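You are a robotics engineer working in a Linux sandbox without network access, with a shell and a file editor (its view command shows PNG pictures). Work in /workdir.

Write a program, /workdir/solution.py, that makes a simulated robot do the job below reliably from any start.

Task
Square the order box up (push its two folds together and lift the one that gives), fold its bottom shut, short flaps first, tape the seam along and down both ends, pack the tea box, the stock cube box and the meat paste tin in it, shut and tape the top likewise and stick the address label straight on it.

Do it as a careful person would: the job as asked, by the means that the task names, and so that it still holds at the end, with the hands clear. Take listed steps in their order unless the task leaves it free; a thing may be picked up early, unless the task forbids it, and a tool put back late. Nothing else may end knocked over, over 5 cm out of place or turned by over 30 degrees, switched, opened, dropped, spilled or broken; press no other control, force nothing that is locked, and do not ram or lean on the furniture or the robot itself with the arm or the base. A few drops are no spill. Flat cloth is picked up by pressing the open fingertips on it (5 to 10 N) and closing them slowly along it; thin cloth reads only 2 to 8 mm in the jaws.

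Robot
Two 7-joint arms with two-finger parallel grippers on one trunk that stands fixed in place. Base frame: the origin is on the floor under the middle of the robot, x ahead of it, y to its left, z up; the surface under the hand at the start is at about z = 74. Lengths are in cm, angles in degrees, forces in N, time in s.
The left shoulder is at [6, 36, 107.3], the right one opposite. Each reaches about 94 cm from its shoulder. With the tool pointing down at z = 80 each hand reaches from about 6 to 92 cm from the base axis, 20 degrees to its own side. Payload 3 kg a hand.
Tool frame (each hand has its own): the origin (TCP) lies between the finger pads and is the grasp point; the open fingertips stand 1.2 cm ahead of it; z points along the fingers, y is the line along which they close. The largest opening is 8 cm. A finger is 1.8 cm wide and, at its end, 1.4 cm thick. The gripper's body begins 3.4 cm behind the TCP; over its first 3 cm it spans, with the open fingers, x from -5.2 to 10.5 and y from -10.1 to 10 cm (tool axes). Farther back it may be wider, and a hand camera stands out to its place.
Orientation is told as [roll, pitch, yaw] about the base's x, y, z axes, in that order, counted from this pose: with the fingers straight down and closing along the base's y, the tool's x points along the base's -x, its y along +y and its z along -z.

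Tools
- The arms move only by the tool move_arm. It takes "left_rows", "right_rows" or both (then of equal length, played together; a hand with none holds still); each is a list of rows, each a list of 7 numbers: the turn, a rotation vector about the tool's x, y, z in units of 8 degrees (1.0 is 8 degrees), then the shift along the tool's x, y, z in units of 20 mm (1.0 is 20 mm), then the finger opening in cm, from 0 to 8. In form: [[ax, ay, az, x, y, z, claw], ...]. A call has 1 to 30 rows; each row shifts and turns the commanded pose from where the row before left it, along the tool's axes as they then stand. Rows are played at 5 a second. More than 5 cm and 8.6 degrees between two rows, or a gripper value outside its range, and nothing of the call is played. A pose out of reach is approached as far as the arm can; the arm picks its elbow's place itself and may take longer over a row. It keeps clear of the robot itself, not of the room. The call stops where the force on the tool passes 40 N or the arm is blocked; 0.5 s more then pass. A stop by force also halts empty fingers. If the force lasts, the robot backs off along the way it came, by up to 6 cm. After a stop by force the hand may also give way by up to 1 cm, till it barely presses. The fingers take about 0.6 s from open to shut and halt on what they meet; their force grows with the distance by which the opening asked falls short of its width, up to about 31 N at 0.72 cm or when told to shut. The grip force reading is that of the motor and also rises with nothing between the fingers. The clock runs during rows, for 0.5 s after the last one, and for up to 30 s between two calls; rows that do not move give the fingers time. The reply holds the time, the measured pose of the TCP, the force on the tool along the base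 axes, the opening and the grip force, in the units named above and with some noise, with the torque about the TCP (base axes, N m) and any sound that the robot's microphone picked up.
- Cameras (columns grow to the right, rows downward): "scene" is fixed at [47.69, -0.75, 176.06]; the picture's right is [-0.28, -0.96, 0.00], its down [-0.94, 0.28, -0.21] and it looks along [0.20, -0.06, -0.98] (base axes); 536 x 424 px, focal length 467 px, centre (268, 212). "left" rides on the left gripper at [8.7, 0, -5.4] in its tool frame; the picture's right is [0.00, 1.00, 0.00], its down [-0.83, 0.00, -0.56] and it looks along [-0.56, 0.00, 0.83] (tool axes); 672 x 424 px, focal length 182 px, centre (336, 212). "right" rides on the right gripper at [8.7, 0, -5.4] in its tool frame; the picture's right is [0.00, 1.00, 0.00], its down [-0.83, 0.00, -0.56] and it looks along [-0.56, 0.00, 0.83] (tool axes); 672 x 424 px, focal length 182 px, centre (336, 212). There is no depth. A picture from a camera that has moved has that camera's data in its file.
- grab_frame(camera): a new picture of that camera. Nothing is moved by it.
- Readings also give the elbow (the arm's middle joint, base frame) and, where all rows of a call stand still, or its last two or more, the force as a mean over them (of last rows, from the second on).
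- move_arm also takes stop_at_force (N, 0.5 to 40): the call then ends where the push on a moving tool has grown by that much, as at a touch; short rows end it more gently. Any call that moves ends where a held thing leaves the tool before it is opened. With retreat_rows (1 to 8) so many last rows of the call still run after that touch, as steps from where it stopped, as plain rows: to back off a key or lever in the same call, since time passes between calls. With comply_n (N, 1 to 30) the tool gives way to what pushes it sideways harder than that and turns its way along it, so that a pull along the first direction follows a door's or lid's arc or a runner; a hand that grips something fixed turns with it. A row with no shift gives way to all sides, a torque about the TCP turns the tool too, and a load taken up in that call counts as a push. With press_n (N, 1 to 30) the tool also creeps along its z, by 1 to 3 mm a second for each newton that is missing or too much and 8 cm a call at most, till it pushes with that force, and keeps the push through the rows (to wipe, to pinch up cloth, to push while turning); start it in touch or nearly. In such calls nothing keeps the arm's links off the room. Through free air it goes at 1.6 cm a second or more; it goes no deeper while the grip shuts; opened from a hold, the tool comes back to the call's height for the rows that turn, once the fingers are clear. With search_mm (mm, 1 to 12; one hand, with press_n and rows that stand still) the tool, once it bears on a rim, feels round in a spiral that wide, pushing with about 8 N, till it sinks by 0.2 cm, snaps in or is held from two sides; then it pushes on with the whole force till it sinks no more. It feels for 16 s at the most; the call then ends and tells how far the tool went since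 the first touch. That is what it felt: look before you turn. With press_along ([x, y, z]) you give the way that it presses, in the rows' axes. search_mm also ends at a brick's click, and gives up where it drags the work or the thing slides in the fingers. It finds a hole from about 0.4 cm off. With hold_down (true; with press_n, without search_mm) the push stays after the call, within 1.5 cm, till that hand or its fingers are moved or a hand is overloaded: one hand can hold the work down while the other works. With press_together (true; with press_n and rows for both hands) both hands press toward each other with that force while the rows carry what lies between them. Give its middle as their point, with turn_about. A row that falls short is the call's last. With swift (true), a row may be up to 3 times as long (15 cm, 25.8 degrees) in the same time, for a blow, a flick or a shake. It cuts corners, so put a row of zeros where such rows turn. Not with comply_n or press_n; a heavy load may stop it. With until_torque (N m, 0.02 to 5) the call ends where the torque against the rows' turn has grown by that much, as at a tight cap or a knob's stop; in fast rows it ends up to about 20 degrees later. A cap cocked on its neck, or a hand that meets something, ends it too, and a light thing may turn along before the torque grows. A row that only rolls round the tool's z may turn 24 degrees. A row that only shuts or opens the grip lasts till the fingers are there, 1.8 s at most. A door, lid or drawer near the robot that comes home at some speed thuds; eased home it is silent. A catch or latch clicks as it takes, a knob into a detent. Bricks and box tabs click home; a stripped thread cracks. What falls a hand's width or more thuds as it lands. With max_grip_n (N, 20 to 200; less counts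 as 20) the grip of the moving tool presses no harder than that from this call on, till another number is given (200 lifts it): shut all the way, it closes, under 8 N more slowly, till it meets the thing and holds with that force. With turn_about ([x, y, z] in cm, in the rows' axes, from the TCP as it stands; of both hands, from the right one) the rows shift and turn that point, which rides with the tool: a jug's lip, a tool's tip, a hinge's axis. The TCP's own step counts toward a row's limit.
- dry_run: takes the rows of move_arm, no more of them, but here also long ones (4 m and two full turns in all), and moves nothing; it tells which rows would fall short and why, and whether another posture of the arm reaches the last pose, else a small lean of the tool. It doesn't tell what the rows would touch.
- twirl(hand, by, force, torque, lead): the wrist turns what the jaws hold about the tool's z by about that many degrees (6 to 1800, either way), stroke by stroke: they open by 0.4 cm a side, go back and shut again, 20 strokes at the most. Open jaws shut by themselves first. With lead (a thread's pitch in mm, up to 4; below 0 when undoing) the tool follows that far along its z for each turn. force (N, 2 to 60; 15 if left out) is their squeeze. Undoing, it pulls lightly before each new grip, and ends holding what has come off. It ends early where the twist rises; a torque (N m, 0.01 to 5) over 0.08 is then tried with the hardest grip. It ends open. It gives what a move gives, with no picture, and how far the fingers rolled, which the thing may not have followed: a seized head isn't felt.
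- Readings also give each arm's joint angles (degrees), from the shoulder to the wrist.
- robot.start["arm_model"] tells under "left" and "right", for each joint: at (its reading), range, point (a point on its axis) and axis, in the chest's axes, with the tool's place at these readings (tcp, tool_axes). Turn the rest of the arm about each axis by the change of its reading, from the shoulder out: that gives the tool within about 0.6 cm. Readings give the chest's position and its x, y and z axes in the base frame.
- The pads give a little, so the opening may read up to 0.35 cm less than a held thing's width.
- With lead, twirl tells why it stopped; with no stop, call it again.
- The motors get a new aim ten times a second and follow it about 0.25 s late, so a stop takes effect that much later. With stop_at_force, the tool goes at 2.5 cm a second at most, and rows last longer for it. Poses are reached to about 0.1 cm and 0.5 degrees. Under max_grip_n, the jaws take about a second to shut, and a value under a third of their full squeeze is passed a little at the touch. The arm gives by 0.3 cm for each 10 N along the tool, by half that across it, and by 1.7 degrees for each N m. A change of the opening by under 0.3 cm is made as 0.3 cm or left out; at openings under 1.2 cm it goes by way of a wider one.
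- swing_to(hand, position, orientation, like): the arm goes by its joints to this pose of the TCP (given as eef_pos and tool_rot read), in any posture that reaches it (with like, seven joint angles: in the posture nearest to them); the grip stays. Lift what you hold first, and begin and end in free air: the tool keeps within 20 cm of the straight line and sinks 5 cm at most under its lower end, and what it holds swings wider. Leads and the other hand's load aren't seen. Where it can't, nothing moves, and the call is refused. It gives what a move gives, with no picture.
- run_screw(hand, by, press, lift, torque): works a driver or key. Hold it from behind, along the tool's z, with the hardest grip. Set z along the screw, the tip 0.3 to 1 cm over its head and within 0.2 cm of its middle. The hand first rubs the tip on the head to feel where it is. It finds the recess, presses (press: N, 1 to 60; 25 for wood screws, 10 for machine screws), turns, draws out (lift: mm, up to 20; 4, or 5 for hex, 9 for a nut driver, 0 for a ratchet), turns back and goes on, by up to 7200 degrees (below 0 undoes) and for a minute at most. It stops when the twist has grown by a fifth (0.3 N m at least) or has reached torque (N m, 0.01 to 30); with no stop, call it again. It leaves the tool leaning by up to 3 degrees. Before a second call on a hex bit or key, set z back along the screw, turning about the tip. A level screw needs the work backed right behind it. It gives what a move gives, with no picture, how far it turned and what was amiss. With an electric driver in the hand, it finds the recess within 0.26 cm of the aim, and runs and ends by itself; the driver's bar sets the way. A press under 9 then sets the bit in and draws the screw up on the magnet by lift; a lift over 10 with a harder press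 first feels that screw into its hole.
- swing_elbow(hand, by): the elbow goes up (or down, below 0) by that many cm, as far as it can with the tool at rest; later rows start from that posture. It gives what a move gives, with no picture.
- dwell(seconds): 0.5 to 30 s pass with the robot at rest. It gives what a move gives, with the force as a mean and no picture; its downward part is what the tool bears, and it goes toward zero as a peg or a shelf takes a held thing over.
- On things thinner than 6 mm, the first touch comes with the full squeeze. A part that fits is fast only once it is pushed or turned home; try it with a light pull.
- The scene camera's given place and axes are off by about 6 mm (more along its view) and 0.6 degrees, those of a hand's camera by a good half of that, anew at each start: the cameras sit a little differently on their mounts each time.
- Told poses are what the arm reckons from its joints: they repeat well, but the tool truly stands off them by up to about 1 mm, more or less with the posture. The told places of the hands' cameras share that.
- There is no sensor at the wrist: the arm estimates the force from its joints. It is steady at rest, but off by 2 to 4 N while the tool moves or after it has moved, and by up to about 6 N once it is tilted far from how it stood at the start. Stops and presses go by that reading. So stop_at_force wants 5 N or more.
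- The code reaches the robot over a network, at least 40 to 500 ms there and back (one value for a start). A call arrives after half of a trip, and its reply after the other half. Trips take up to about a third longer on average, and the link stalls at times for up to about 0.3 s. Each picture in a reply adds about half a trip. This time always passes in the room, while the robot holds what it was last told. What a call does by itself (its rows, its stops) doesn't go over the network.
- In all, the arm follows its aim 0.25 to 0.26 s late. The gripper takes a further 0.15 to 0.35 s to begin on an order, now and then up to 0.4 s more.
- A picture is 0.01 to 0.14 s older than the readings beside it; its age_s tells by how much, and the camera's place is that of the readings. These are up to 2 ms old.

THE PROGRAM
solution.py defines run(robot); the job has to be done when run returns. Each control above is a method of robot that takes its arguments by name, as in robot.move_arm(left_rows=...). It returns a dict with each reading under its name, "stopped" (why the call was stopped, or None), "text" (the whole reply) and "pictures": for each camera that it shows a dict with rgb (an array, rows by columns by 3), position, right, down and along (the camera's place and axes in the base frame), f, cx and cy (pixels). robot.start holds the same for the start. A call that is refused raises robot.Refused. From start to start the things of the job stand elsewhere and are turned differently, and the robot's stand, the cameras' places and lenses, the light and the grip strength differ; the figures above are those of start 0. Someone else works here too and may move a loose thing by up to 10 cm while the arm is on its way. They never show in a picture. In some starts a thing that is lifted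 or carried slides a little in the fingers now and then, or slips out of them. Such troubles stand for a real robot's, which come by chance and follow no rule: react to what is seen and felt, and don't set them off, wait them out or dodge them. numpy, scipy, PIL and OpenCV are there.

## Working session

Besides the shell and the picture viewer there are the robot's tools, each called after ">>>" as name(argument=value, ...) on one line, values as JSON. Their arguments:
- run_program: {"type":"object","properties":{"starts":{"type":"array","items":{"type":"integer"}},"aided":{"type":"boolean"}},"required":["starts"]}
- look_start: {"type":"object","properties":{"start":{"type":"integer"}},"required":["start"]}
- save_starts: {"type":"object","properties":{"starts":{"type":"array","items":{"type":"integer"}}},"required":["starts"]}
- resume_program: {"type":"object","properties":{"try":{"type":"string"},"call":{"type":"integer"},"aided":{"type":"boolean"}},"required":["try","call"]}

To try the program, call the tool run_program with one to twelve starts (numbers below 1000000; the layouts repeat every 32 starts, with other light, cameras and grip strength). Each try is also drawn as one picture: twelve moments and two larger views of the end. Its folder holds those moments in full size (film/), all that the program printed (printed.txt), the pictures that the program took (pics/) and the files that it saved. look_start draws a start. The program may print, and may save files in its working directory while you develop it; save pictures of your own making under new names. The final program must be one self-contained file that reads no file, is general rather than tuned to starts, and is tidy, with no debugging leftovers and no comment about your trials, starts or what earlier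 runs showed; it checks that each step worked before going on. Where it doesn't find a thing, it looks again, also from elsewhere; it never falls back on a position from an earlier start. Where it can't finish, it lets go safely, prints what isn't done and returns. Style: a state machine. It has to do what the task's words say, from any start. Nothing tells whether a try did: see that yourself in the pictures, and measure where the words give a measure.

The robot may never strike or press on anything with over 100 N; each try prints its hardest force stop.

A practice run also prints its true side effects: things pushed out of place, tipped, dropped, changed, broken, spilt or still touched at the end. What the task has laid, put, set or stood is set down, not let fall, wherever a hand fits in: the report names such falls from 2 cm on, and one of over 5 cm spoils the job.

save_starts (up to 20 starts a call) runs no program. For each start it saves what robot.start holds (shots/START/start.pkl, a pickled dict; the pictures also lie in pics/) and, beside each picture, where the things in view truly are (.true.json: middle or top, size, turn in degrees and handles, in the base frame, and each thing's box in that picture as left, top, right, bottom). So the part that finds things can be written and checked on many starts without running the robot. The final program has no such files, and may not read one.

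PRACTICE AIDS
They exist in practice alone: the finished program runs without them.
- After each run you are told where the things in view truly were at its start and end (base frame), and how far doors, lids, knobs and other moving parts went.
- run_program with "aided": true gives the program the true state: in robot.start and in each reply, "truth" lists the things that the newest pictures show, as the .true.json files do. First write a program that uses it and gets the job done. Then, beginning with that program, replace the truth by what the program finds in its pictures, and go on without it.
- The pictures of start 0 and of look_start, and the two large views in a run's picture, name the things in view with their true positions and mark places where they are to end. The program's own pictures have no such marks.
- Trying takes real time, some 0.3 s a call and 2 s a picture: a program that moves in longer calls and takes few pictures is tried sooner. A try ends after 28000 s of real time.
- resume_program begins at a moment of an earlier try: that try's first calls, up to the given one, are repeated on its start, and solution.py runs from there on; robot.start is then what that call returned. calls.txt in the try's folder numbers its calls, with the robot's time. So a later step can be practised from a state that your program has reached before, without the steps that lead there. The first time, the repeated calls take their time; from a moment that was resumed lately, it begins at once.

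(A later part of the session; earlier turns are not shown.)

>>> resume_program(try="121_start14", call=124, aided=true)

```text
start 14: the program ran to its end; ended at 1020 s after 405 calls; force stops 0; side effects: none; picture: runs/127_start14/film.png
truly, at the start (base frame, cm): tea box middle [66.2, 33.4, 76.0], turned -123.0 degrees; order box inside top [61.7, 13.2, 82.8], turned -92.0 degrees; stock cube box middle [80.0, -21.9, 75.4], turned 24.0 degrees; meat paste tin middle [68.7, -22.9, 75.9], turned -109.0 degrees; address label middle [78.6, 35.0, 81.5], turned -98.0 degrees; order box left bottom flap middle [57.3, 16.8, 74.9], turned to 0.0 degrees (shut 90.0, open 0.0); order box left wall middle [66.3, 16.6, 74.9], turned to 2.0 degrees (shut 90.0, open 0.0); order box front bottom flap middle [56.8, 13.3, 74.2], turned to 0.0 degrees (shut 90.0, open 0.0); order box left top flap middle [75.3, 16.3, 74.9], turned to 0.0 degrees (shut 90.0, open 0.0); label feeder middle [81.1, 34.7, 77.7], turned -98.0 degrees; order box right bottom flap middle [56.6, -7.2, 74.5], turned to -0.0 degrees (shut 90.0, open 0.0); order box back bottom flap middle [56.3, -3.7, 75.2], turned to 0.0 degrees (shut 90.0, open 0.0); order box front top flap middle [75.6, 12.8, 74.2], turned to 0.0 degrees (shut 90.0, open 0.0); order box right wall middle [65.6, -7.5, 74.5], turned to 2.0 degrees (shut 90.0, open 0.0); order box back wall middle [65.7, -3.9, 75.2], turned to 178.0 degrees (shut 90.0, open 0.0); order box right top flap middle [74.6, -7.7, 74.5], turned to -0.0 degrees (shut 90.0, open 0.0)
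truly, at the end (base frame, cm): order box middle [59.5, -11.6, 87.6], turned -9.0 degrees; tea box middle [66.2, 33.6, 76.0], turned -123.0 degrees; order box inside top [60.8, -3.1, 92.1], turned -9.0 degrees; stock cube box middle [80.0, -21.9, 75.4], turned 24.0 degrees; meat paste tin middle [68.7, -22.9, 75.9], turned -109.0 degrees; address label middle [78.6, 35.0, 81.5], turned -98.0 degrees; order box back bottom flap middle [62.3, 2.4, 95.8], turned to 45.0 degrees (shut 90.0, open 0.0); order box back wall middle [62.8, 5.4, 87.6], turned to 92.3 degrees (shut 90.0, open 0.0); order box right bottom flap middle [68.9, -4.2, 92.0], turned to 94.6 degrees (shut 90.0, open 0.0); order box right wall middle [73.2, -5.0, 87.6], turned to 87.7 degrees (shut 90.0, open 0.0); red tape gun middle [70.3, 13.6, 76.7], turned 130.0 degrees; order box front bottom flap middle [59.9, -8.6, 95.8], turned to 45.0 degrees (shut 90.0, open 0.0); order box left bottom flap middle [53.3, -2.0, 92.0], turned to 94.9 degrees (shut 90.0, open 0.0); order box back top flap middle [62.8, 5.4, 78.3], turned to 0.3 degrees (shut 90.0, open 0.0); label feeder middle [81.1, 34.7, 77.7], turned -98.0 degrees; order box right top flap middle [73.2, -5.0, 78.7], turned to -0.0 degrees (shut 90.0, open 0.0)
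truly, parts that move: order box left bottom flap turns from 90 (shut) to 0 (open) degrees: 0 at the start, 0 to 94.9 on the way, 94.9 at the end; order box left wall turns from 90 (shut) to 0 (open) degrees: 2 at the start, 2 to 87.7 on the way, 87.7 at the end; order box front bottom flap turns from 90 (shut) to 0 (open) degrees: 0 at the start, 0 to 45 on the way, 45 at the end; order box left top flap turns from 90 (shut) to 0 (open) degrees: 0 at the start, 0 to 0 on the way, 0 at the end; order box right bottom flap turns from 90 (shut) to 0 (open) degrees: -0 at the start, -0 to 94.7 on the way, 94.6 at the end; order box back bottom flap turns from 90 (shut) to 0 (open) degrees: 0 at the start, 0 to 45 on the way, 45 at the end; order box front top flap turns from 90 (shut) to 0 (open) degrees: 0 at the start, 0 to 1.6 on the way, 1.6 at the end; order box right wall turns from 90 (shut) to 0 (open) degrees: 2 at the start, 2 to 87.7 on the way, 87.7 at the end
tape: the tape gun did not lie where the right hand could take it
tape: there is no room to take the tape gun
tape: the tape gun did not lie where the right hand could take it
tape: the tape gun did not lie where the right hand could take it
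tape: the tape gun did not lie where the right hand could take it
tape: the tape gun did not lie where the right hand could take it
tape: the tape gun did not lie where the right hand could take it
tape: the tape gun did not lie where the right hand could take it
tape: the tape gun did not lie where the right hand could take it
tape: the tape gun did not lie where the right hand could take it
Not done: tape the bottom, pack the goods, fold the top shut, tape the top, stick the label on, put the tape gun back
```

```bash
cd /workdir; ls; ls runs | tail -20; wc -l src/*.py solution.py
```

```text
c_job_old.py
cal.py
cal2.py
chk.py
chk2.py
col.py
crop.py
data.py
drops.py
e.py
e0.py
e_square.py
ed.py
edges.json
ev.py
ev1.py
ev2.py
ev3.py
ev4.py
ev5.py
eve.py
evt.py
far.py
fin.py
goods.py
ib2.py
inbox.py
inhand.py
k1.py
k2.py
k3.py
k4.py
k5.py
k6.py
k7.py
k8.py
kin.py
lay.py
lg.sh
lib0.py
lib1.py
mc.py
mg.py
mg2.py
mk.py
mont.py
nw.py
nw2.py
pics
pl.sh
pos.py
qq.py
rect.py
rf.py
runs
rv.py
shots
solution.py
src
st1.py
start0
t.py
t1.py
t2.py
tab.py
tab2.py
tgun.py
v
ver.py
ver2.py
vis.py
wall.py
zoom.py
116_start235
117_start224
118_start224
119_start224
120_start1
120_start14
120_start19
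120_start26
120_start5
120_start9
121_start1
121_start14
121_start26
121_start9
122_start1
123_start14
124_start26
125_start26
126_start1
127_start14
   278 src/a_base.py
     8 src/b_stub.py
   434 src/b_vision.py
  1277 src/c_job.py
   174 src/d_dev.py
  2165 solution.py
  4336 total
```

```bash
cd /workdir; grep "DROPPED\|THING.*tape\|SETBACK\|==" runs/127_start14/log.txt | cut -c1-220 | head -60; echo; grep "DROPPED\|THING.*tape\|SETBACK\|==" runs/126_start1/log.txt | cut -c1-220 | head -60
```

```text
== tape call 124 t220
   THING p0 tape gun None [0.0,0.0][0.0,0.09]  ([75.8, 7.8, 76.7], 161.0, 176)
   THING p2 tape gun None [0.0,0.0][0.0,0.0]  ([75.8, 7.8, 76.7], 161.0, 176)
   THING p4 tape gun None [0.0,0.0][0.0,0.0]  ([75.8, 7.8, 76.7], 161.0, 176)
   DROPPED p6 [78.0,5.0,163.3,1.0] [0.24, 0.24, 0.35, 0.39, 0.06, 0.06, 0.29, 0.3] ([75.8, 7.8, 76.7], 161.0, 176, [[84.0, 3.2, 76.1]])
SETBACK the tape gun did not lie where the right hand could take it
== tape call 164 t300
   THING p20 tape gun None [0.46,0.0][0.74,0.0]  ([71.5, 15.6, 76.7], 131.0, 176)
   THING p22 tape gun None [0.43,0.0][0.61,0.0]  ([71.4, 15.4, 76.7], 131.0, 175)
   THING p24 tape gun None [0.49,0.0][0.76,0.1]  ([71.4, 15.4, 76.7], 131.0, 175)
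   DROPPED p26 [69.2,15.4,131.2,-21.0] [0.22, 0.22, 0.24, 0.24, 0.07, 0.07, 0.29, 0.28] ([71.2, 14.9, 76.7], 130.0, 176, [[75.9, 6.7, 76.1]])
SETBACK there is no room to take the tape gun
== tape call 199 t371
   THING p40 tape gun None [0.25,0.0][0.33,0.0]  ([70.3, 13.7, 76.7], 129.0, 175)
   THING p42 tape gun None [0.43,0.0][0.62,0.0]  ([70.3, 13.7, 76.7], 129.0, 176)
   THING p44 tape gun None [0.32,0.0][0.43,0.0]  ([70.3, 13.7, 76.7], 129.0, 176)
   DROPPED p46 [68.4,13.8,129.8,-21.0] [0.13, 0.1, 0.24, 0.24, 0.06, 0.07, 0.25, 0.25] ([70.3, 13.6, 76.7], 130.0, 176, [[74.9, 5.3, 76.1]])
SETBACK the tape gun did not lie where the right hand could take it
== tape call 240 t447
   THING p60 tape gun None [0.28,0.0][0.42,0.0]  ([70.3, 13.6, 76.7], 130.0, 176)
   THING p62 tape gun None [0.44,0.0][0.61,0.0]  ([70.3, 13.6, 76.7], 130.0, 176)
   THING p64 tape gun None [0.3,0.0][0.4,0.0]  ([70.3, 13.6, 76.7], 130.0, 176)
   DROPPED p66 [68.4,13.9,129.7,-21.0] [0.13, 0.1, 0.24, 0.24, 0.05, 0.03, 0.26, 0.26] ([70.3, 13.6, 76.7], 130.0, 176, [[74.9, 5.3, 76.1]])
SETBACK the tape gun did not lie where the right hand could take it
== tape call 282 t532
   THING p80 tape gun None [0.25,0.0][0.33,0.0]  ([70.3, 13.6, 76.7], 130.0, 176)
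   THING p82 tape gun None [0.44,0.0][0.59,0.0]  ([70.3, 13.6, 76.7], 130.0, 176)
   THING p84 tape gun None [0.34,0.0][0.45,0.0]  ([70.3, 13.6, 76.7], 130.0, 176)
   DROPPED p86 [68.4,13.8,129.8,-21.0] [0.18, 0.18, 0.23, 0.23, 0.08, 0.08, 0.25, 0.25] ([70.3, 13.6, 76.7], 130.0, 176, [[74.9, 5.3, 76.1]])
SETBACK the tape gun did not lie where the right hand could take it
== tape call 323 t616
   THING p100 tape gun None [0.29,0.0][0.38,0.0]  ([70.3, 13.6, 76.7], 130.0, 176)
   THING p102 tape gun None [0.45,0.0][0.59,0.0]  ([70.3, 13.6, 76.7], 130.0, 176)
   THING p104 tape gun None [0.25,0.0][0.41,0.0]  ([70.3, 13.6, 76.7], 130.0, 176)
   DROPPED p106 [68.4,13.9,129.8,-21.0] [0.13, 0.1, 0.24, 0.24, 0.07, 0.07, 0.24, 0.25] ([70.3, 13.6, 76.7], 130.0, 176, [[74.9, 5.3, 76.1]])
SETBACK the tape gun did not lie where the right hand could take it
== tape call 363 t692
   THING p120 tape gun None [0.27,0.0][0.33,0.0]  ([70.3, 13.6, 76.7], 130.0, 176)
   THING p122 tape gun None [0.46,0.0][0.62,0.0]  ([70.3, 13.6, 76.7], 130.0, 176)
   THING p124 tape gun None [0.32,0.0][0.39,0.0]  ([70.3, 13.6, 76.7], 130.0, 176)
   DROPPED p126 [68.5,13.9,129.5,-21.0] [0.18, 0.18, 0.23, 0.23, 0.06, 0.07, 0.26, 0.26] ([70.3, 13.6, 76.7], 130.0, 176, [[74.9, 5.3, 76.1]])
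SETBACK the tape gun did not lie where the right hand could take it
== tape call 405 t776
   THING p140 tape gun None [0.28,0.0][0.36,0.0]  ([70.3, 13.6, 76.7], 130.0, 176)
   THING p142 tape gun None [0.44,0.0][0.61,0.0]  ([70.3, 13.6, 76.7], 130.0, 176)
   THING p144 tape gun None [0.33,0.0][0.45,0.0]  ([70.3, 13.6, 76.7], 130.0, 176)
   DROPPED p146 [68.4,13.8,129.8,-21.0] [0.18, 0.18, 0.24, 0.24, 0.07, 0.07, 0.25, 0.25] ([70.3, 13.6, 76.7], 130.0, 176, [[74.9, 5.3, 76.1]])
SETBACK the tape gun did not lie where the right hand could take it
== tape call 447 t859
   THING p160 tape gun None [0.23,0.0][0.32,0.0]  ([70.3, 13.6, 76.7], 130.0, 176)
   THING p162 tape gun None [0.43,0.0][0.62,0.0]  ([70.3, 13.6, 76.7], 130.0, 176)
   THING p164 tape gun None [0.32,0.0][0.42,0.0]  ([70.3, 13.6, 76.7], 130.0, 176)
   DROPPED p166 [68.4,14.0,129.7,-21.0] [0.13, 0.1, 0.24, 0.24, 0.07, 0.07, 0.26, 0.26] ([70.3, 13.6, 76.7], 130.0, 176, [[74.9, 5.3, 76.1]])
SETBACK the tape gun did not lie where the right hand could take it
== tape call 487 t936
   THING p180 tape gun None [0.3,0.0][0.47,0.0]  ([70.3, 13.6, 76.7], 130.0, 176)
   THING p182 tape gun None [0.42,0.0][0.62,0.0]  ([70.3, 13.6, 76.7], 130.0, 176)
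   THING p184 tape gun None [0.33,0.0][0.4,0.0]  ([70.3, 13.6, 76.7], 130.0, 176)
   DROPPED p186 [68.4,13.9,129.7,-21.0] [0.18, 0.18, 0.24, 0.24, 0.07, 0.07, 0.26, 0.27] ([70.3, 13.6, 76.7], 130.0, 176, [[74.9, 5.3, 76.1]])
SETBACK the tape gun did not lie where the right hand could take it

== tape call 132 t234
   THING p0 tape gun None [0.0,0.0][0.0,0.0]  ([65.4, 14.5, 82.7], -166.0, 90)
   THING p2 tape gun None [0.0,0.0][0.0,0.0]  ([65.4, 14.5, 82.7], -166.0, 90)
   THING p4 tape gun None [0.0,0.0][0.0,0.0]  ([65.4, 14.5, 82.7], -166.0, 90)
   DROPPED p6 [64.0,14.0,-164.2,49.0] [0.06, 0.06, 0.06, 0.06, 0.51, 0.51, 0.15, 0.15] ([65.4, 14.5, 82.7], -166.0, 90, [[70.2, 15.7, 90.8]])
SETBACK the tape gun did not lie where the right hand could take it
== tape call 176 t318
   THING p20 tape gun None [0.31,0.0][0.36,0.0]  ([65.4, 14.5, 82.7], -166.0, 90)
   THING p22 tape gun None [0.37,0.0][0.47,0.0]  ([65.4, 14.5, 82.7], -166.0, 90)
   THING p24 tape gun None [0.35,0.0][0.43,0.0]  ([65.4, 14.5, 82.7], -166.0, 90)
   DROPPED p26 [64.0,14.0,195.8,49.0] [0.05, 0.05, 0.06, 0.06, 0.55, 0.55, 0.15, 0.15] ([65.4, 14.5, 82.7], -166.0, 90, [[70.2, 15.7, 90.8]])
SETBACK the tape gun did not lie where the right hand could take it
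== tape call 218 t395
   THING p40 tape gun None [0.43,0.0][0.36,0.0]  ([65.4, 14.5, 82.7], -166.0, 90)
   THING p42 tape gun None [0.37,0.0][0.38,0.0]  ([65.4, 14.5, 82.7], -166.0, 90)
   THING p44 tape gun None [0.45,0.0][0.43,0.0]  ([65.4, 14.5, 82.7], -166.0, 90)
   DROPPED p46 [64.0,14.0,-164.6,49.0] [0.06, 0.06, 0.06, 0.06, 0.55, 0.55, 0.14, 0.14] ([65.4, 14.5, 82.7], -166.0, 90, [[70.2, 15.7, 90.8]])
SETBACK the tape gun did not lie where the right hand could take it
== tape call 260 t485
   THING p60 tape gun None [0.29,0.0][0.46,0.0]  ([66.8, 8.7, 82.7], -150.0, 90)
   THING p62 tape gun None [0.39,0.0][0.51,0.0]  ([66.8, 8.7, 82.7], -150.0, 90)
   THING p64 tape gun None [0.39,0.0][0.43,0.0]  ([66.8, 8.7, 82.7], -150.0, 90)
   DROPPED p66 [65.6,7.9,211.2,49.0] [0.04, 0.04, 0.08, 0.08, 0.55, 0.53, 0.16, 0.15] ([66.8, 8.7, 82.7], -150.0, 90, [[71.1, 11.2, 90.8]])
SETBACK the tape gun did not lie where the right hand could take it
== tape call 300 t568
   THING p80 tape gun None [0.37,0.05][0.36,0.17]  ([62.5, 15.6, 79.4], -104.0, 22)
   THING p82 tape gun None [0.59,0.0][0.53,0.0]  ([62.5, 15.6, 79.4], -104.0, 22)
   THING p84 tape gun None [0.25,0.45][0.44,0.17]  ([62.5, 15.6, 79.4], -104.0, 22)
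   DROPPED p86 None [0.14, 0.13, 0.07, 0.07, 0.08, 0.08, 0.12, 0.12] ([62.5, 15.6, 79.4], -104.0, 22, [[63.0, 24.6, 82.4]])
SETBACK the tape gun is not to be seen
== tape call 331 t628
   THING p98 tape gun None [0.33,0.19][0.4,0.08]  ([62.5, 15.6, 79.4], -104.0, 22)
   THING p100 tape gun None [0.59,0.0][0.53,0.0]  ([62.5, 15.6, 79.4], -104.0, 22)
   THING p102 tape gun None [0.25,0.43][0.43,0.17]  ([62.5, 15.6, 79.4], -104.0, 22)
   DROPPED p104 None [0.14, 0.14, 0.08, 0.09, 0.09, 0.09, 0.12, 0.11] ([62.5, 15.6, 79.4], -104.0, 22, [[63.0, 24.6, 82.4]])
SETBACK the tape gun is not to be seen
== tape call 363 t690
   THING p116 tape gun None [0.32,0.19][0.41,0.11]  ([62.5, 15.6, 79.4], -104.0, 22)
   THING p118 tape gun None [0.59,0.0][0.53,0.0]  ([62.5, 15.6, 79.4], -104.0, 22)
   THING p120 tape gun None [0.25,0.42][0.44,0.19]  ([62.5, 15.6, 79.4], -104.0, 22)
   DROPPED p122 None [0.15, 0.14, 0.09, 0.09, 0.08, 0.09, 0.12, 0.12] ([62.5, 15.6, 79.4], -104.0, 22, [[63.0, 24.6, 82.4]])
SETBACK the tape gun is not to be seen
== tape call 394 t747
   THING p134 tape gun None [0.32,0.19][0.39,0.11]  ([62.5, 15.6, 79.4], -104.0, 22)
   THING p136 tape gun None [0.59,0.0][0.54,0.0]  ([62.5, 15.6, 79.4], -104.0, 22)
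   THING p138 tape gun None [0.26,0.47][0.32,0.41]  ([62.5, 15.6, 79.4], -104.0, 22)
   DROPPED p140 None [0.14, 0.14, 0.08, 0.08, 0.08, 0.08, 0.12, 0.12] ([62.5, 15.6, 79.4], -104.0, 22, [[63.0, 24.6, 82.4]])
SETBACK the tape gun is not to be seen
== tape call 425 t806
   THING p152 tape gun None [0.37,0.05][0.37,0.08]  ([62.5, 15.6, 79.4], -104.0, 22)
   THING p154 tape gun None [0.6,0.0][0.53,0.0]  ([62.5, 15.6, 79.4], -104.0, 22)
   THING p156 tape gun None [0.26,0.44][0.46,0.17]  ([62.5, 15.6, 79.4], -104.0, 22)
   DROPPED p158 None [0.14, 0.14, 0.08, 0.08, 0.08, 0.09, 0.11, 0.11] ([62.5, 15.6, 79.4], -104.0, 22, [[63.0, 24.6, 82.4]])
SETBACK the tape gun is not to be seen
== tape call 456 t867
   THING p170 tape gun None [0.32,0.2][0.38,0.08]  ([62.5, 15.6, 79.4], -104.0, 22)
   THING p172 tape gun None [0.59,0.0][0.54,0.0]  ([62.5, 15.6, 79.4], -104.0, 22)
   THING p174 tape gun None [0.25,0.47][0.45,0.15]  ([62.5, 15.6, 79.4], -104.0, 22)
   DROPPED p176 None [0.14, 0.14, 0.09, 0.09, 0.09, 0.09, 0.11, 0.11] ([62.5, 15.6, 79.4], -104.0, 22, [[63.0, 24.6, 82.4]])
SETBACK the tape gun is not to be seen
```

```bash
cd /workdir; sed -n 1,420p src/c_job.py
```

```text
# --------------------------------------------------------------- clearance

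def wrist_of(pose):
    return pose[0] - 20.7 * pose[1][:, 2]


def hand_outline(hand, pose, opening):
    """Points on the outside of a gripper and of the wrist's housing, which faces the elbow."""
    body = product((-2.2, 2.2), np.linspace(-10, 10, 9), (-3.4, -10, -12.5, -15))
    block = product((-5.2,), (-1.5, 1.5), (-4.6, -8))
    camera = product((6, 8, 10.5), (-1.5, 1.5), (-4.6, -7.5))
    fingers = product((-0.9, 0.9), np.outer((-1, 1), (opening / 2, opening / 2 + 1.4)).ravel(), (1.2,))
    gripper = np.vstack([*body, *block, *camera, *fingers, sheet(circle(5), -14), sheet(circle(5), -20)])
    housing = np.vstack([sheet(circle(5.5, 8.8), side) for side in (-5, 2, 9.5)])[:, (0, 2, 1)]
    wrist_axes = axes(pose[1][:, 2], (SHOULDER[hand] - wrist_of(pose)) / 2 + 22 * Z)
    return np.vstack([pose[0] + gripper @ pose[1].T, wrist_of(pose) + housing @ wrist_axes.T])


def footprint(spot, length, width):
    return np.array([spot.point(a * length / 2, b * width / 2, 1) for a, b in product(np.linspace(-1, 1, 5), repeat=2)])


def blocks_of(name, spot):
    blocks = np.array(BLOCKS_ON_EDGE.get(spot.pitch, BLOCKS[name]))
    if not spot.fallen:
        return blocks
    return blocks[:, (0, 2, 1, 3, 4)] if name in GOODS else blocks * (1, 1, 1, 1, -1)


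def outline_of(name, spot):
    return np.vstack([footprint(spot.moved(*block[3:]), *block[:2]) for block in blocks_of(name, spot)])


def clearance(points, spot, blocks):
    """How far the points keep from blocks that stand on the table; below 0 inside one."""
    blocks = np.array(blocks, float)
    local = (np.atleast_2d(points) - spot.centre) @ np.column_stack([spot.along, spot.across, Z])
    excess = np.abs(local[:, None] - sheet(blocks[:, 3:], 0)) - blocks[:, :3] * (0.5, 0.5, 1)
    return np.min(np.linalg.norm(np.maximum(excess, 0), axis=2) + np.minimum(excess.max(axis=2), 0))


def spare_reach(hand, pose):
    """How much farther the arm could stretch."""
    offset = (SHOULDER[hand] - wrist_of(pose)) @ pose[1]
    return 70.5 - np.hypot(offset[2], np.linalg.norm(offset[:2]) - 8.8)


def within_reach(hand, pose):
    """A pose high over the table, drawn toward the shoulder as far as the arm needs."""
    back = unit((SHOULDER[hand] - pose[0]) * (1, 1, 0))
    return next((nearer for nearer in (shifted(pose, cm * back) for cm in range(15)) if spare_reach(hand, nearer) > 2),
                pose)


def pointing_down(swing, tilt=0.0):
    """Tool axes with the camera swung round from the robot's side and lowered by tilt."""
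    return rot(Z, swing) @ TOOL_DOWN @ rot(Y, -tilt)


# --------------------------------------------------------------------- job

@dataclass(frozen=True)
class Clamp:
    """Both hands' fingertips against opposite walls of the box. They slide if they lean much."""
    spot: Spot      # under the point between the hands
    half: float     # from that point to the walls
    height: float
    rolls: tuple    # of the left and the right hand, from the camera pointing up
    gap: float = 0.0
    turn: float = 0.0

    TIP = np.array([0.9, 0.0, 1.2])
    LEAN = 12

    def but(self, **changes):
        return replace(self, **changes)

    def poses(self, *gaps):
        across, poses = self.spot.across, {}
        for (hand, side), roll, gap in zip(SIDE.items(), self.rolls, gaps or [self.gap] * 2):
            tool_axes = rot(across, roll + self.turn) @ axes(-side * across * cosd(self.LEAN) - Z * sind(self.LEAN), Z)
            poses[hand] = placing(self.TIP, self.spot.point(0, side * (self.half + gap), self.height), tool_axes)
        return poses


@dataclass(frozen=True)
class Stowage:
    """How one of the goods is held and where it goes on the floor of the box."""
    hand: str           # its camera points to the long wall on its own side
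    place: tuple        # the middle of the thing, along and across the box
    overhang: float     # how far that lies from the TCP toward the camera
    grip_height: float  # the TCP above its underside
    tilt: float = 0.0   # of the hand alone, toward its camera
    lean: float = 0.0   # of hand and thing, away from the robot
    spare: float = 0.0  # left under it, so that the fingers keep off its neighbour


# The hand all but fills the box, and the short flaps sweep its ends when they are
# creased. So the goods go in near the middle, the lowest first.
STOWAGE = {
    'stock cube box': Stowage('right', (-3.8, -0.1), 2.3, 2.1, lean=20.0),
    'meat paste tin': Stowage('right', (1.45, 5.2), -0.7, 3.3, tilt=16.0),
    'tea box': Stowage('left', (2.05, -3.1), -0.45, 3.7, lean=-8.0, spare=0.7),
}

# Where the left hand goes to calibrate its camera (x, y, height, swing, tilt); the right one mirrors it.
SURVEY = [(50, 24, 29, 0, 40), (62, 38, 30, 25, 5), (66, 26, 28, -30, -5), (68, 32, 30, -85, 15), (60, 30, 30, -45, 25),
          (58, 20, 38, 10, 5)]

# Where the hands go to look at the work: x, to either side of the box, height and tilt.
VIEWPOINTS = [(49, 22, 39, 20), (56, 34, 38, 12), (44, 17, 44, 22)]

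# The shapes that the box goes through, each with the state that takes it on from there.
STAGES = {'flat': 'square', 'lying': 'stand_on_end', 'open': 'fold_short_flaps', 'short flaps shut': 'fold_long_flaps',
          'long flaps ajar': 'tape', 'shut': 'inspect_tape'}

# How the tape gun sits in the jaws, as a shift and a turn: when taken from its upper side, and from the other.
NO_SLIP = np.zeros(3), np.eye(3)
BEHIND_PLATE = -PLATE_OVERHANG * X, np.eye(3)

# Ever harder tries to cut the tape: how far the roller goes toward the wall and up, and the gun's tilt.
CUTTING = [(0.1, 0, 46), (0.25, 0, 41), (0.45, 0.2, 40), (0.65, 0.5, 39), (0.85, 0.8, 37), (1, 1.1, 34)]

STEPS = ['square the box up', 'fold the bottom shut', 'tape the bottom', 'pack the goods',
         'fold the top shut', 'tape the top', 'stick the label on']


class Job:
    """The state machine. Each state is a method that returns the next one."""

    VISITS = 12  # to one state, at one stage of the job

    def __init__(self, robot):
        self.arms = Arms(robot)
        self.cameras = Cameras(robot)
        self.box = Spot(65, -8, 0)  # until it has been seen: in front of the robot
        self.table_edge = None
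        self.blank = None           # where it lay flat: that much of the table is free
        self.bench = None           # where it is worked on
        self.things = {}
        self.bumps = Counter()      # how often a hand has met something on its way to each
        self.handled = set()        # the things that have been in the jaws
        self.gun_home = None
        self.gun_slip = NO_SLIP     # how the gun has shifted and turned in the jaws
        self.strips = Counter()     # of tape, on each end of the box
        self.upright = False
        self.packed = set()
        self.done = set()
        self.visits = Counter()

    def run(self, state='calibrate'):
        while state and self.visits[self.stage(state)] < self.VISITS:
            self.visits[self.stage(state)] += 1
            try:
                state = self.step(state)
            except (Setback, self.arms.robot.Refused) as trouble:
                print(f'{state}: {trouble}')
                self.withdraw()
                state = getattr(trouble, 'back_to', None) or state
        missing = [step for step in STEPS if step not in self.done] + ['put the tape gun back'] * bool(self.gun_home)
        print('Not done: ' + ', '.join(missing) if missing else 'The order is packed, taped and labelled.')

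    def stage(self, state):
        return state, self.end, len(self.packed)

    def step(self, state):
        return getattr(self, state)()

    def withdraw(self):
        """Let go and take the hands up. A state puts down what it carries before it fails."""
        for hand in SIDE:
            self.arms.sync(hand)
            self.arms.grip(hand, min(self.arms.width(hand) + 1.5, 8))
        self.rise(self.deck + 15)

    def rise(self, height, *hands):
        """Lift the hands straight up to at least that height over the table."""
        hands = hands or SIDE
        for _ in range(2):
            self.arms.sync(*hands)
            if self.arms.shift({hand: max(0, TABLE + height - self.arms.aim[hand][0][2]) * Z for hand in hands}):
                break

    def park(self, hand):
        self.arms.cruise([{hand: (np.array([42, 58 * SIDE[hand], TABLE + 40]), TOOL_DOWN)}])

    # ---- what is where

    @property
    def end(self):
        """The end of the box that is up."""
        return 'top' if self.upright else 'bottom'

    @property
    def deck(self):
        """The height of that end when it is shut."""
        return 10.64 if self.upright else 18.87

    def seek(self, what, *ways_to_see):
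        """Look with both hands, from one viewpoint after another, until one of the ways finds it in the views."""
        for see, (x, aside, up, tilt) in product(ways_to_see, VIEWPOINTS):
            self.arms.cruise([{hand: (np.array([x, self.box.y + side * aside, TABLE + up]), pointing_down(0, tilt))
                               for hand, side in SIDE.items()}], claw=8)
            found = see(self.cameras.look(*SIDE))
            if found:
                return found
        raise Setback(f'the {what} is not to be seen')

    def taken(self, name, spot):
        """Whether that is the middle of another thing."""
        return self.room(spot.point(up=1), name) < -2

    def recognise(self, name, views, **how):
        return see_thing(views, name, partial(self.taken, name), **how)

    def find_box(self, shape, *others):
        """Look at the box and at what is round it. If it has one of the other shapes, go to the state for that."""
        def see(views):
            for name, spot in self.things.items():
                self.things[name] = not spot.pitch and self.recognise(name, views, near=spot) or spot
            return next(filter(None, (see_box(views, (shape, *others), self.box.yaw + turn, self.deck)
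                                      for turn in (0, -60, 60))), None)

        seen, self.box = self.seek('box', see)
        check(seen == shape, f'the box is not as expected ({seen})', back_to=STAGES[seen])
        return self.box

    def check_box_stayed(self, shape):
        """A last look from where the hands are."""
        found = see_box(self.cameras.look(*SIDE), [shape], self.box.yaw, self.deck)
        check(not found or found[1].distance(self.box) < 1.5, 'the box has been moved')

    def find_thing(self, name):
        """Look for it round its last place, then all over the table."""
        places = [self.things[name], None] if name in self.things else [None]
        self.things[name] = self.seek(name, *[partial(self.recognise, name, near=near, anyhow=name in self.handled)
                                              for near in places])
        return self.things[name]

    def find_gun(self):
        """Once it has been carried, it may have fallen anywhere and anyhow."""
        name = 'tape gun'
        if name not in self.handled:
            return self.find_thing(name)
        try:
            gun = self.seek(name, partial(self.recognise, name, near=self.things[name], anyhow=True, sure=0.85))
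        except Setback:
            gun = see_dropped_gun(self.look_all_round(), partial(self.taken, name))
        check(gun, 'the tape gun is not to be seen')
        self.things[name] = gun
        return gun

    def look_closely(self, hand, name):
        """Whether the thing has stayed where it was seen."""
        before = self.things[name]
        found = self.recognise(name, self.cameras.look(hand), near=before, sure=0.45)
        check(found, f'the {name} is not where it was')
        self.things[name] = found
        return found.distance(before) < 1.5

    def room(self, points, *ignored):
        """How far the points keep from the things on the table."""
        return min((clearance(points, spot, blocks_of(name, spot)) for name, spot in self.things.items()
                    if name not in ignored), default=np.inf)

    def room_by_box(self, points, *ignored, box=None):
        block = (2 * HALF_LENGTH, 2 * HALF_WIDTH, self.deck + FLAP + 0.2, 0, 0)
        return min(self.room(points, *ignored), clearance(points, box or self.box, [block]) - 1)

    def box_can_go(self, goal):
        return all(self.room(footprint(self.box.toward(goal, share), 2 * HALF_LENGTH, 2 * HALF_WIDTH)) > 1
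                   for share in (0.5, 1))

    # ---- getting to know the table

    def look_all_round(self):
        views = []
        for x, y, up, swing, tilt in SURVEY:
            self.arms.travel([{hand: (np.array([x, side * y - 4, TABLE + up]), pointing_down(side * swing, tilt))
                               for hand, side in SIDE.items()}], claw=8)
            views += self.cameras.look(*SIDE)
        return views

    def calibrate(self):
        views = self.look_all_round()
        self.cameras.calibrate(views)
        self.table_edge = see_table_edge(views)
        return 'survey'

    def survey(self):
        self.blank = self.find_box('flat')
        for name in LOOKS:
            self.find_thing(name)
        return 'square'

    # ---- squaring the box up

    @staticmethod
    def tube_clamp(tube):
        """The two pairs of fingertips stand at an angle, so only a square tube fits between them."""
        return Clamp(tube.moved(-1.2), HALF_LENGTH, 12.0, rolls=(-55, -25))

    @staticmethod
    def at_folds(blank, rest, shear, squeeze, lift=0.0, roll=None, lean=0.0, shift=0.0):
        """Finger sides at both folds. As the tube opens it slides to rest; sheared far over, it rolls on its edge."""
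        spot = blank.toward(rest, ramp(shear, 25, 80))
        u, v = spot.along, spot.across
        if roll is None:
            roll = ramp(shear, 40, 80) * bearing((LENGTH + WIDTH * cosd(shear), WIDTH * sind(shear)))
            lean = max(0, shear - roll - 42)
        left = LENGTH * (v * cosd(roll) + Z * sind(roll))
        right = WIDTH * (-v * cosd(shear - roll) + Z * sind(shear - roll))
        edge = spot.point(0, -shift - (left + right) @ v / 2, BOARD + lift)
        gap = 0.25 * ramp(shear, 2, 90) - squeeze
        steep = shear - roll - lean
        dodge = max(0, 4.3 * sind(steep) - 5.8 * cosd(steep)) / sind(shear - roll)
        return {'left': placing((-0.9, 0, 1.2), edge + left + (gap + dodge) * v, rot(u, -lean) @ axes(-Z, v)),
                'right': placing((-0.9, 0, 1.0), edge + right - gap * v, axes(-Z, -v))}

    def plan_squaring(self, blank):
        """Where to open the blank and where to leave the tube, so that both hands have room and reach."""
        def merit(plan):
            start, rest = plan
            tube = rest.moved(0, -6.5)
            clamping = self.tube_clamp(tube).but(height=10.7).poses(2, 5)
            opening = [self.at_folds(start, rest, shear, squeeze) for shear, squeeze in ((2, -0.8), (30, 0), (50, 0))]
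            rooms = [min(self.room(hand_outline(hand, pose, 4.5)) for hand, pose in clamping.items()),
                     min(self.room(hand_outline('left', poses['left'], 4), *GOODS) for poses in opening)]
            reach = min(spare_reach(hand, poses[hand]) for hand, poses in product(SIDE, (clamping, opening[0])))
            return (sum(min(room - 1.2, 0) for room in rooms) + 0.3 * min(reach - 9, 0)
                    + 0.5 * min(self.room(footprint(tube, TUBE, 32)), 0) - 0.4 * (start is not blank)
                    - 0.03 * start.distance(blank) - 0.08 * rest.distance(start) - 0.04 * abs(rest.yaw - start.yaw))

        def is_free(spot):
            near_edge = [spot.point(-TUBE / 2, across, 1) for across in range(-20, 21, 2)]
            return spot.x > max(54, self.table_edge + 5) and self.room(near_edge) > -0.5

        starts = [blank, *takewhile(is_free, (blank.moved(-back) for back in range(2, 17, 2)))]
        return max(((start, replace(start.moved(0, shift), yaw=start.yaw + turn))
                    for start, shift, turn in product(starts, range(0, 7, 2), range(-16, 17, 4))), key=merit)

    def slide(self, hand, touch, shift, force=7):
        """Put the fingertips down on a thing and draw it along the table."""
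        arms = self.arms
        arms.travel([{hand: shifted(touch, 5 * Z)}], step=3)
        unloaded = arms.force(hand)
        arms.go(hand, shifted(touch, -0.4 * Z), step=0.3, stop_at_force=6)
        arms.sync(hand)
        arms.shift({hand: shift}, step=0.6, **arms.pressing(hand, -Z, force, unloaded))
        self.rise(self.deck + 13, hand)

    def square(self):
        """Push the folds together, lift the one that gives and bend it well past upright."""
        arms, blank = self.arms, self.find_box('flat', 'lying')
        start, rest = self.plan_squaring(blank)
        if start is not blank:
            hand = 'left' if blank.y > 0 else 'right'
            touch = placing((0, 0, 1.2), blank.point(up=2 * BOARD), pointing_down(blank.yaw))
            arms.travel([{hand: shifted(touch, 20 * Z)}], claw=8)
            self.slide(hand, touch, start.centre - blank.centre)
            return 'square'
        hands = partial(self.at_folds, blank, rest)
        arms.travel([hands(2, 0, 22), hands(2, 2, 15)], claw=4)
        self.check_box_stayed('flat')

        # Coming down inside the folds and moving out nudges aside what lies too near them.
        arms.travel([hands(2, 2, 5)])
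        check(arms.move([hands(2, 2, 1), hands(2, -0.8, 1), hands(2, -0.8)], step=0.5, stop_at_force=12),
              'the fingers met something on their way to the folds')
        unloaded = arms.squeeze(blank.across)
        arms.move([hands(2, 0.4), hands(7, 0.4), hands(7, 0.9)], step=0.2)
        check(arms.squeeze(blank.across) - unloaded > 6, 'the fingers found no folds to push')
        self.bend_over(hands)
        self.box = rest.moved(0, -6.5)
        return 'stand_on_end'

    def bend_over(self, hands):
        """Take the folds along their arcs and back, until the tube lies on its long wall again."""
        arms, reached = self.arms, 7
        arcs = {shear: hands(shear, np.interp(shear, (7, 25), (0.9, 0.4)))
                for shear in (10, 14, 17, 21, *np.linspace(25, 131, 19))}
        # The tube topples if it is let go on its edge, so after a stop the hands go on from where they are.
        for _ in range(3):
            ahead = [poses for shear, poses in arcs.items() if shear > reached]
            if reached > 120 or arms.move(ahead, step=0.8 if reached < 10 else 0.4):
                break
            reached = min(arcs, key=lambda shear: sum(np.linalg.norm(arcs[shear][hand][0] - arms.pose(hand)[0])
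                                                      for hand in SIDE))
        else:
            arms.move([poses for shear, poses in arcs.items() if reached / 2 < shear <= reached][::-1], step=0.8)
            raise Setback('the blank jammed')
        arms.move([hands(120, 0.4), hands(110, 0.4), hands(103, 0.4, roll=30, lean=31, shift=1),
                   hands(98, 0.4, roll=20, lean=36, shift=2), hands(92, 0.4, roll=10, lean=30, shift=3),
                   hands(86, 0.4, roll=4, lean=20, shift=3), hands(80, 0.4, roll=0, lean=10, shift=3)], step=1.2)
        arms.move([hands(80, -2, roll=0, lean=10, shift=3), hands(80, -3, 3, roll=0, shift=3)], step=0.5)
        arms.move([{**hands(80, -6, 5, roll=0, shift=3), 'left': hands(80, -3, 17, roll=0, shift=3)['left']}])
        self.rise(26)

    def benches(self):
        """Places for the box, about where the blank lay."""
        xs = np.unique(np.maximum(np.arange(60, 68), self.table_edge + 8))
        ys = np.arange(min(self.blank.y - 12, -8), max(self.blank.y + 12, -6))
        return [Spot(x, y, -12) for x, y in product(xs, ys)]

    def choose_bench(self):
        """The roomiest of them that is far enough out for the right arm to tape the near end."""
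        def merit(spot):
            room = min(self.room(spot.centre) - 17.5, self.room(spot.centre, *GOODS, 'tape gun') - 21)
            return min(room, 0) + 0.1 * min(room, 4) - 0.05 * abs(spot.y + 8) - 0.1 * abs(spot.x - 62)

        far_enough = [spot for spot in self.benches() if np.linalg.norm((spot.centre - SHOULDER['right'])[:2]) > 61.5]
        return max(far_enough, key=merit)

    def tighten(self, clamp, unloaded):
        """Close both hands on the box until they hold it."""
        while True:
            self.arms.move([clamp.poses()], step=0.4)
            missing = 11 - (self.arms.squeeze(clamp.spot.across) - unloaded)
```

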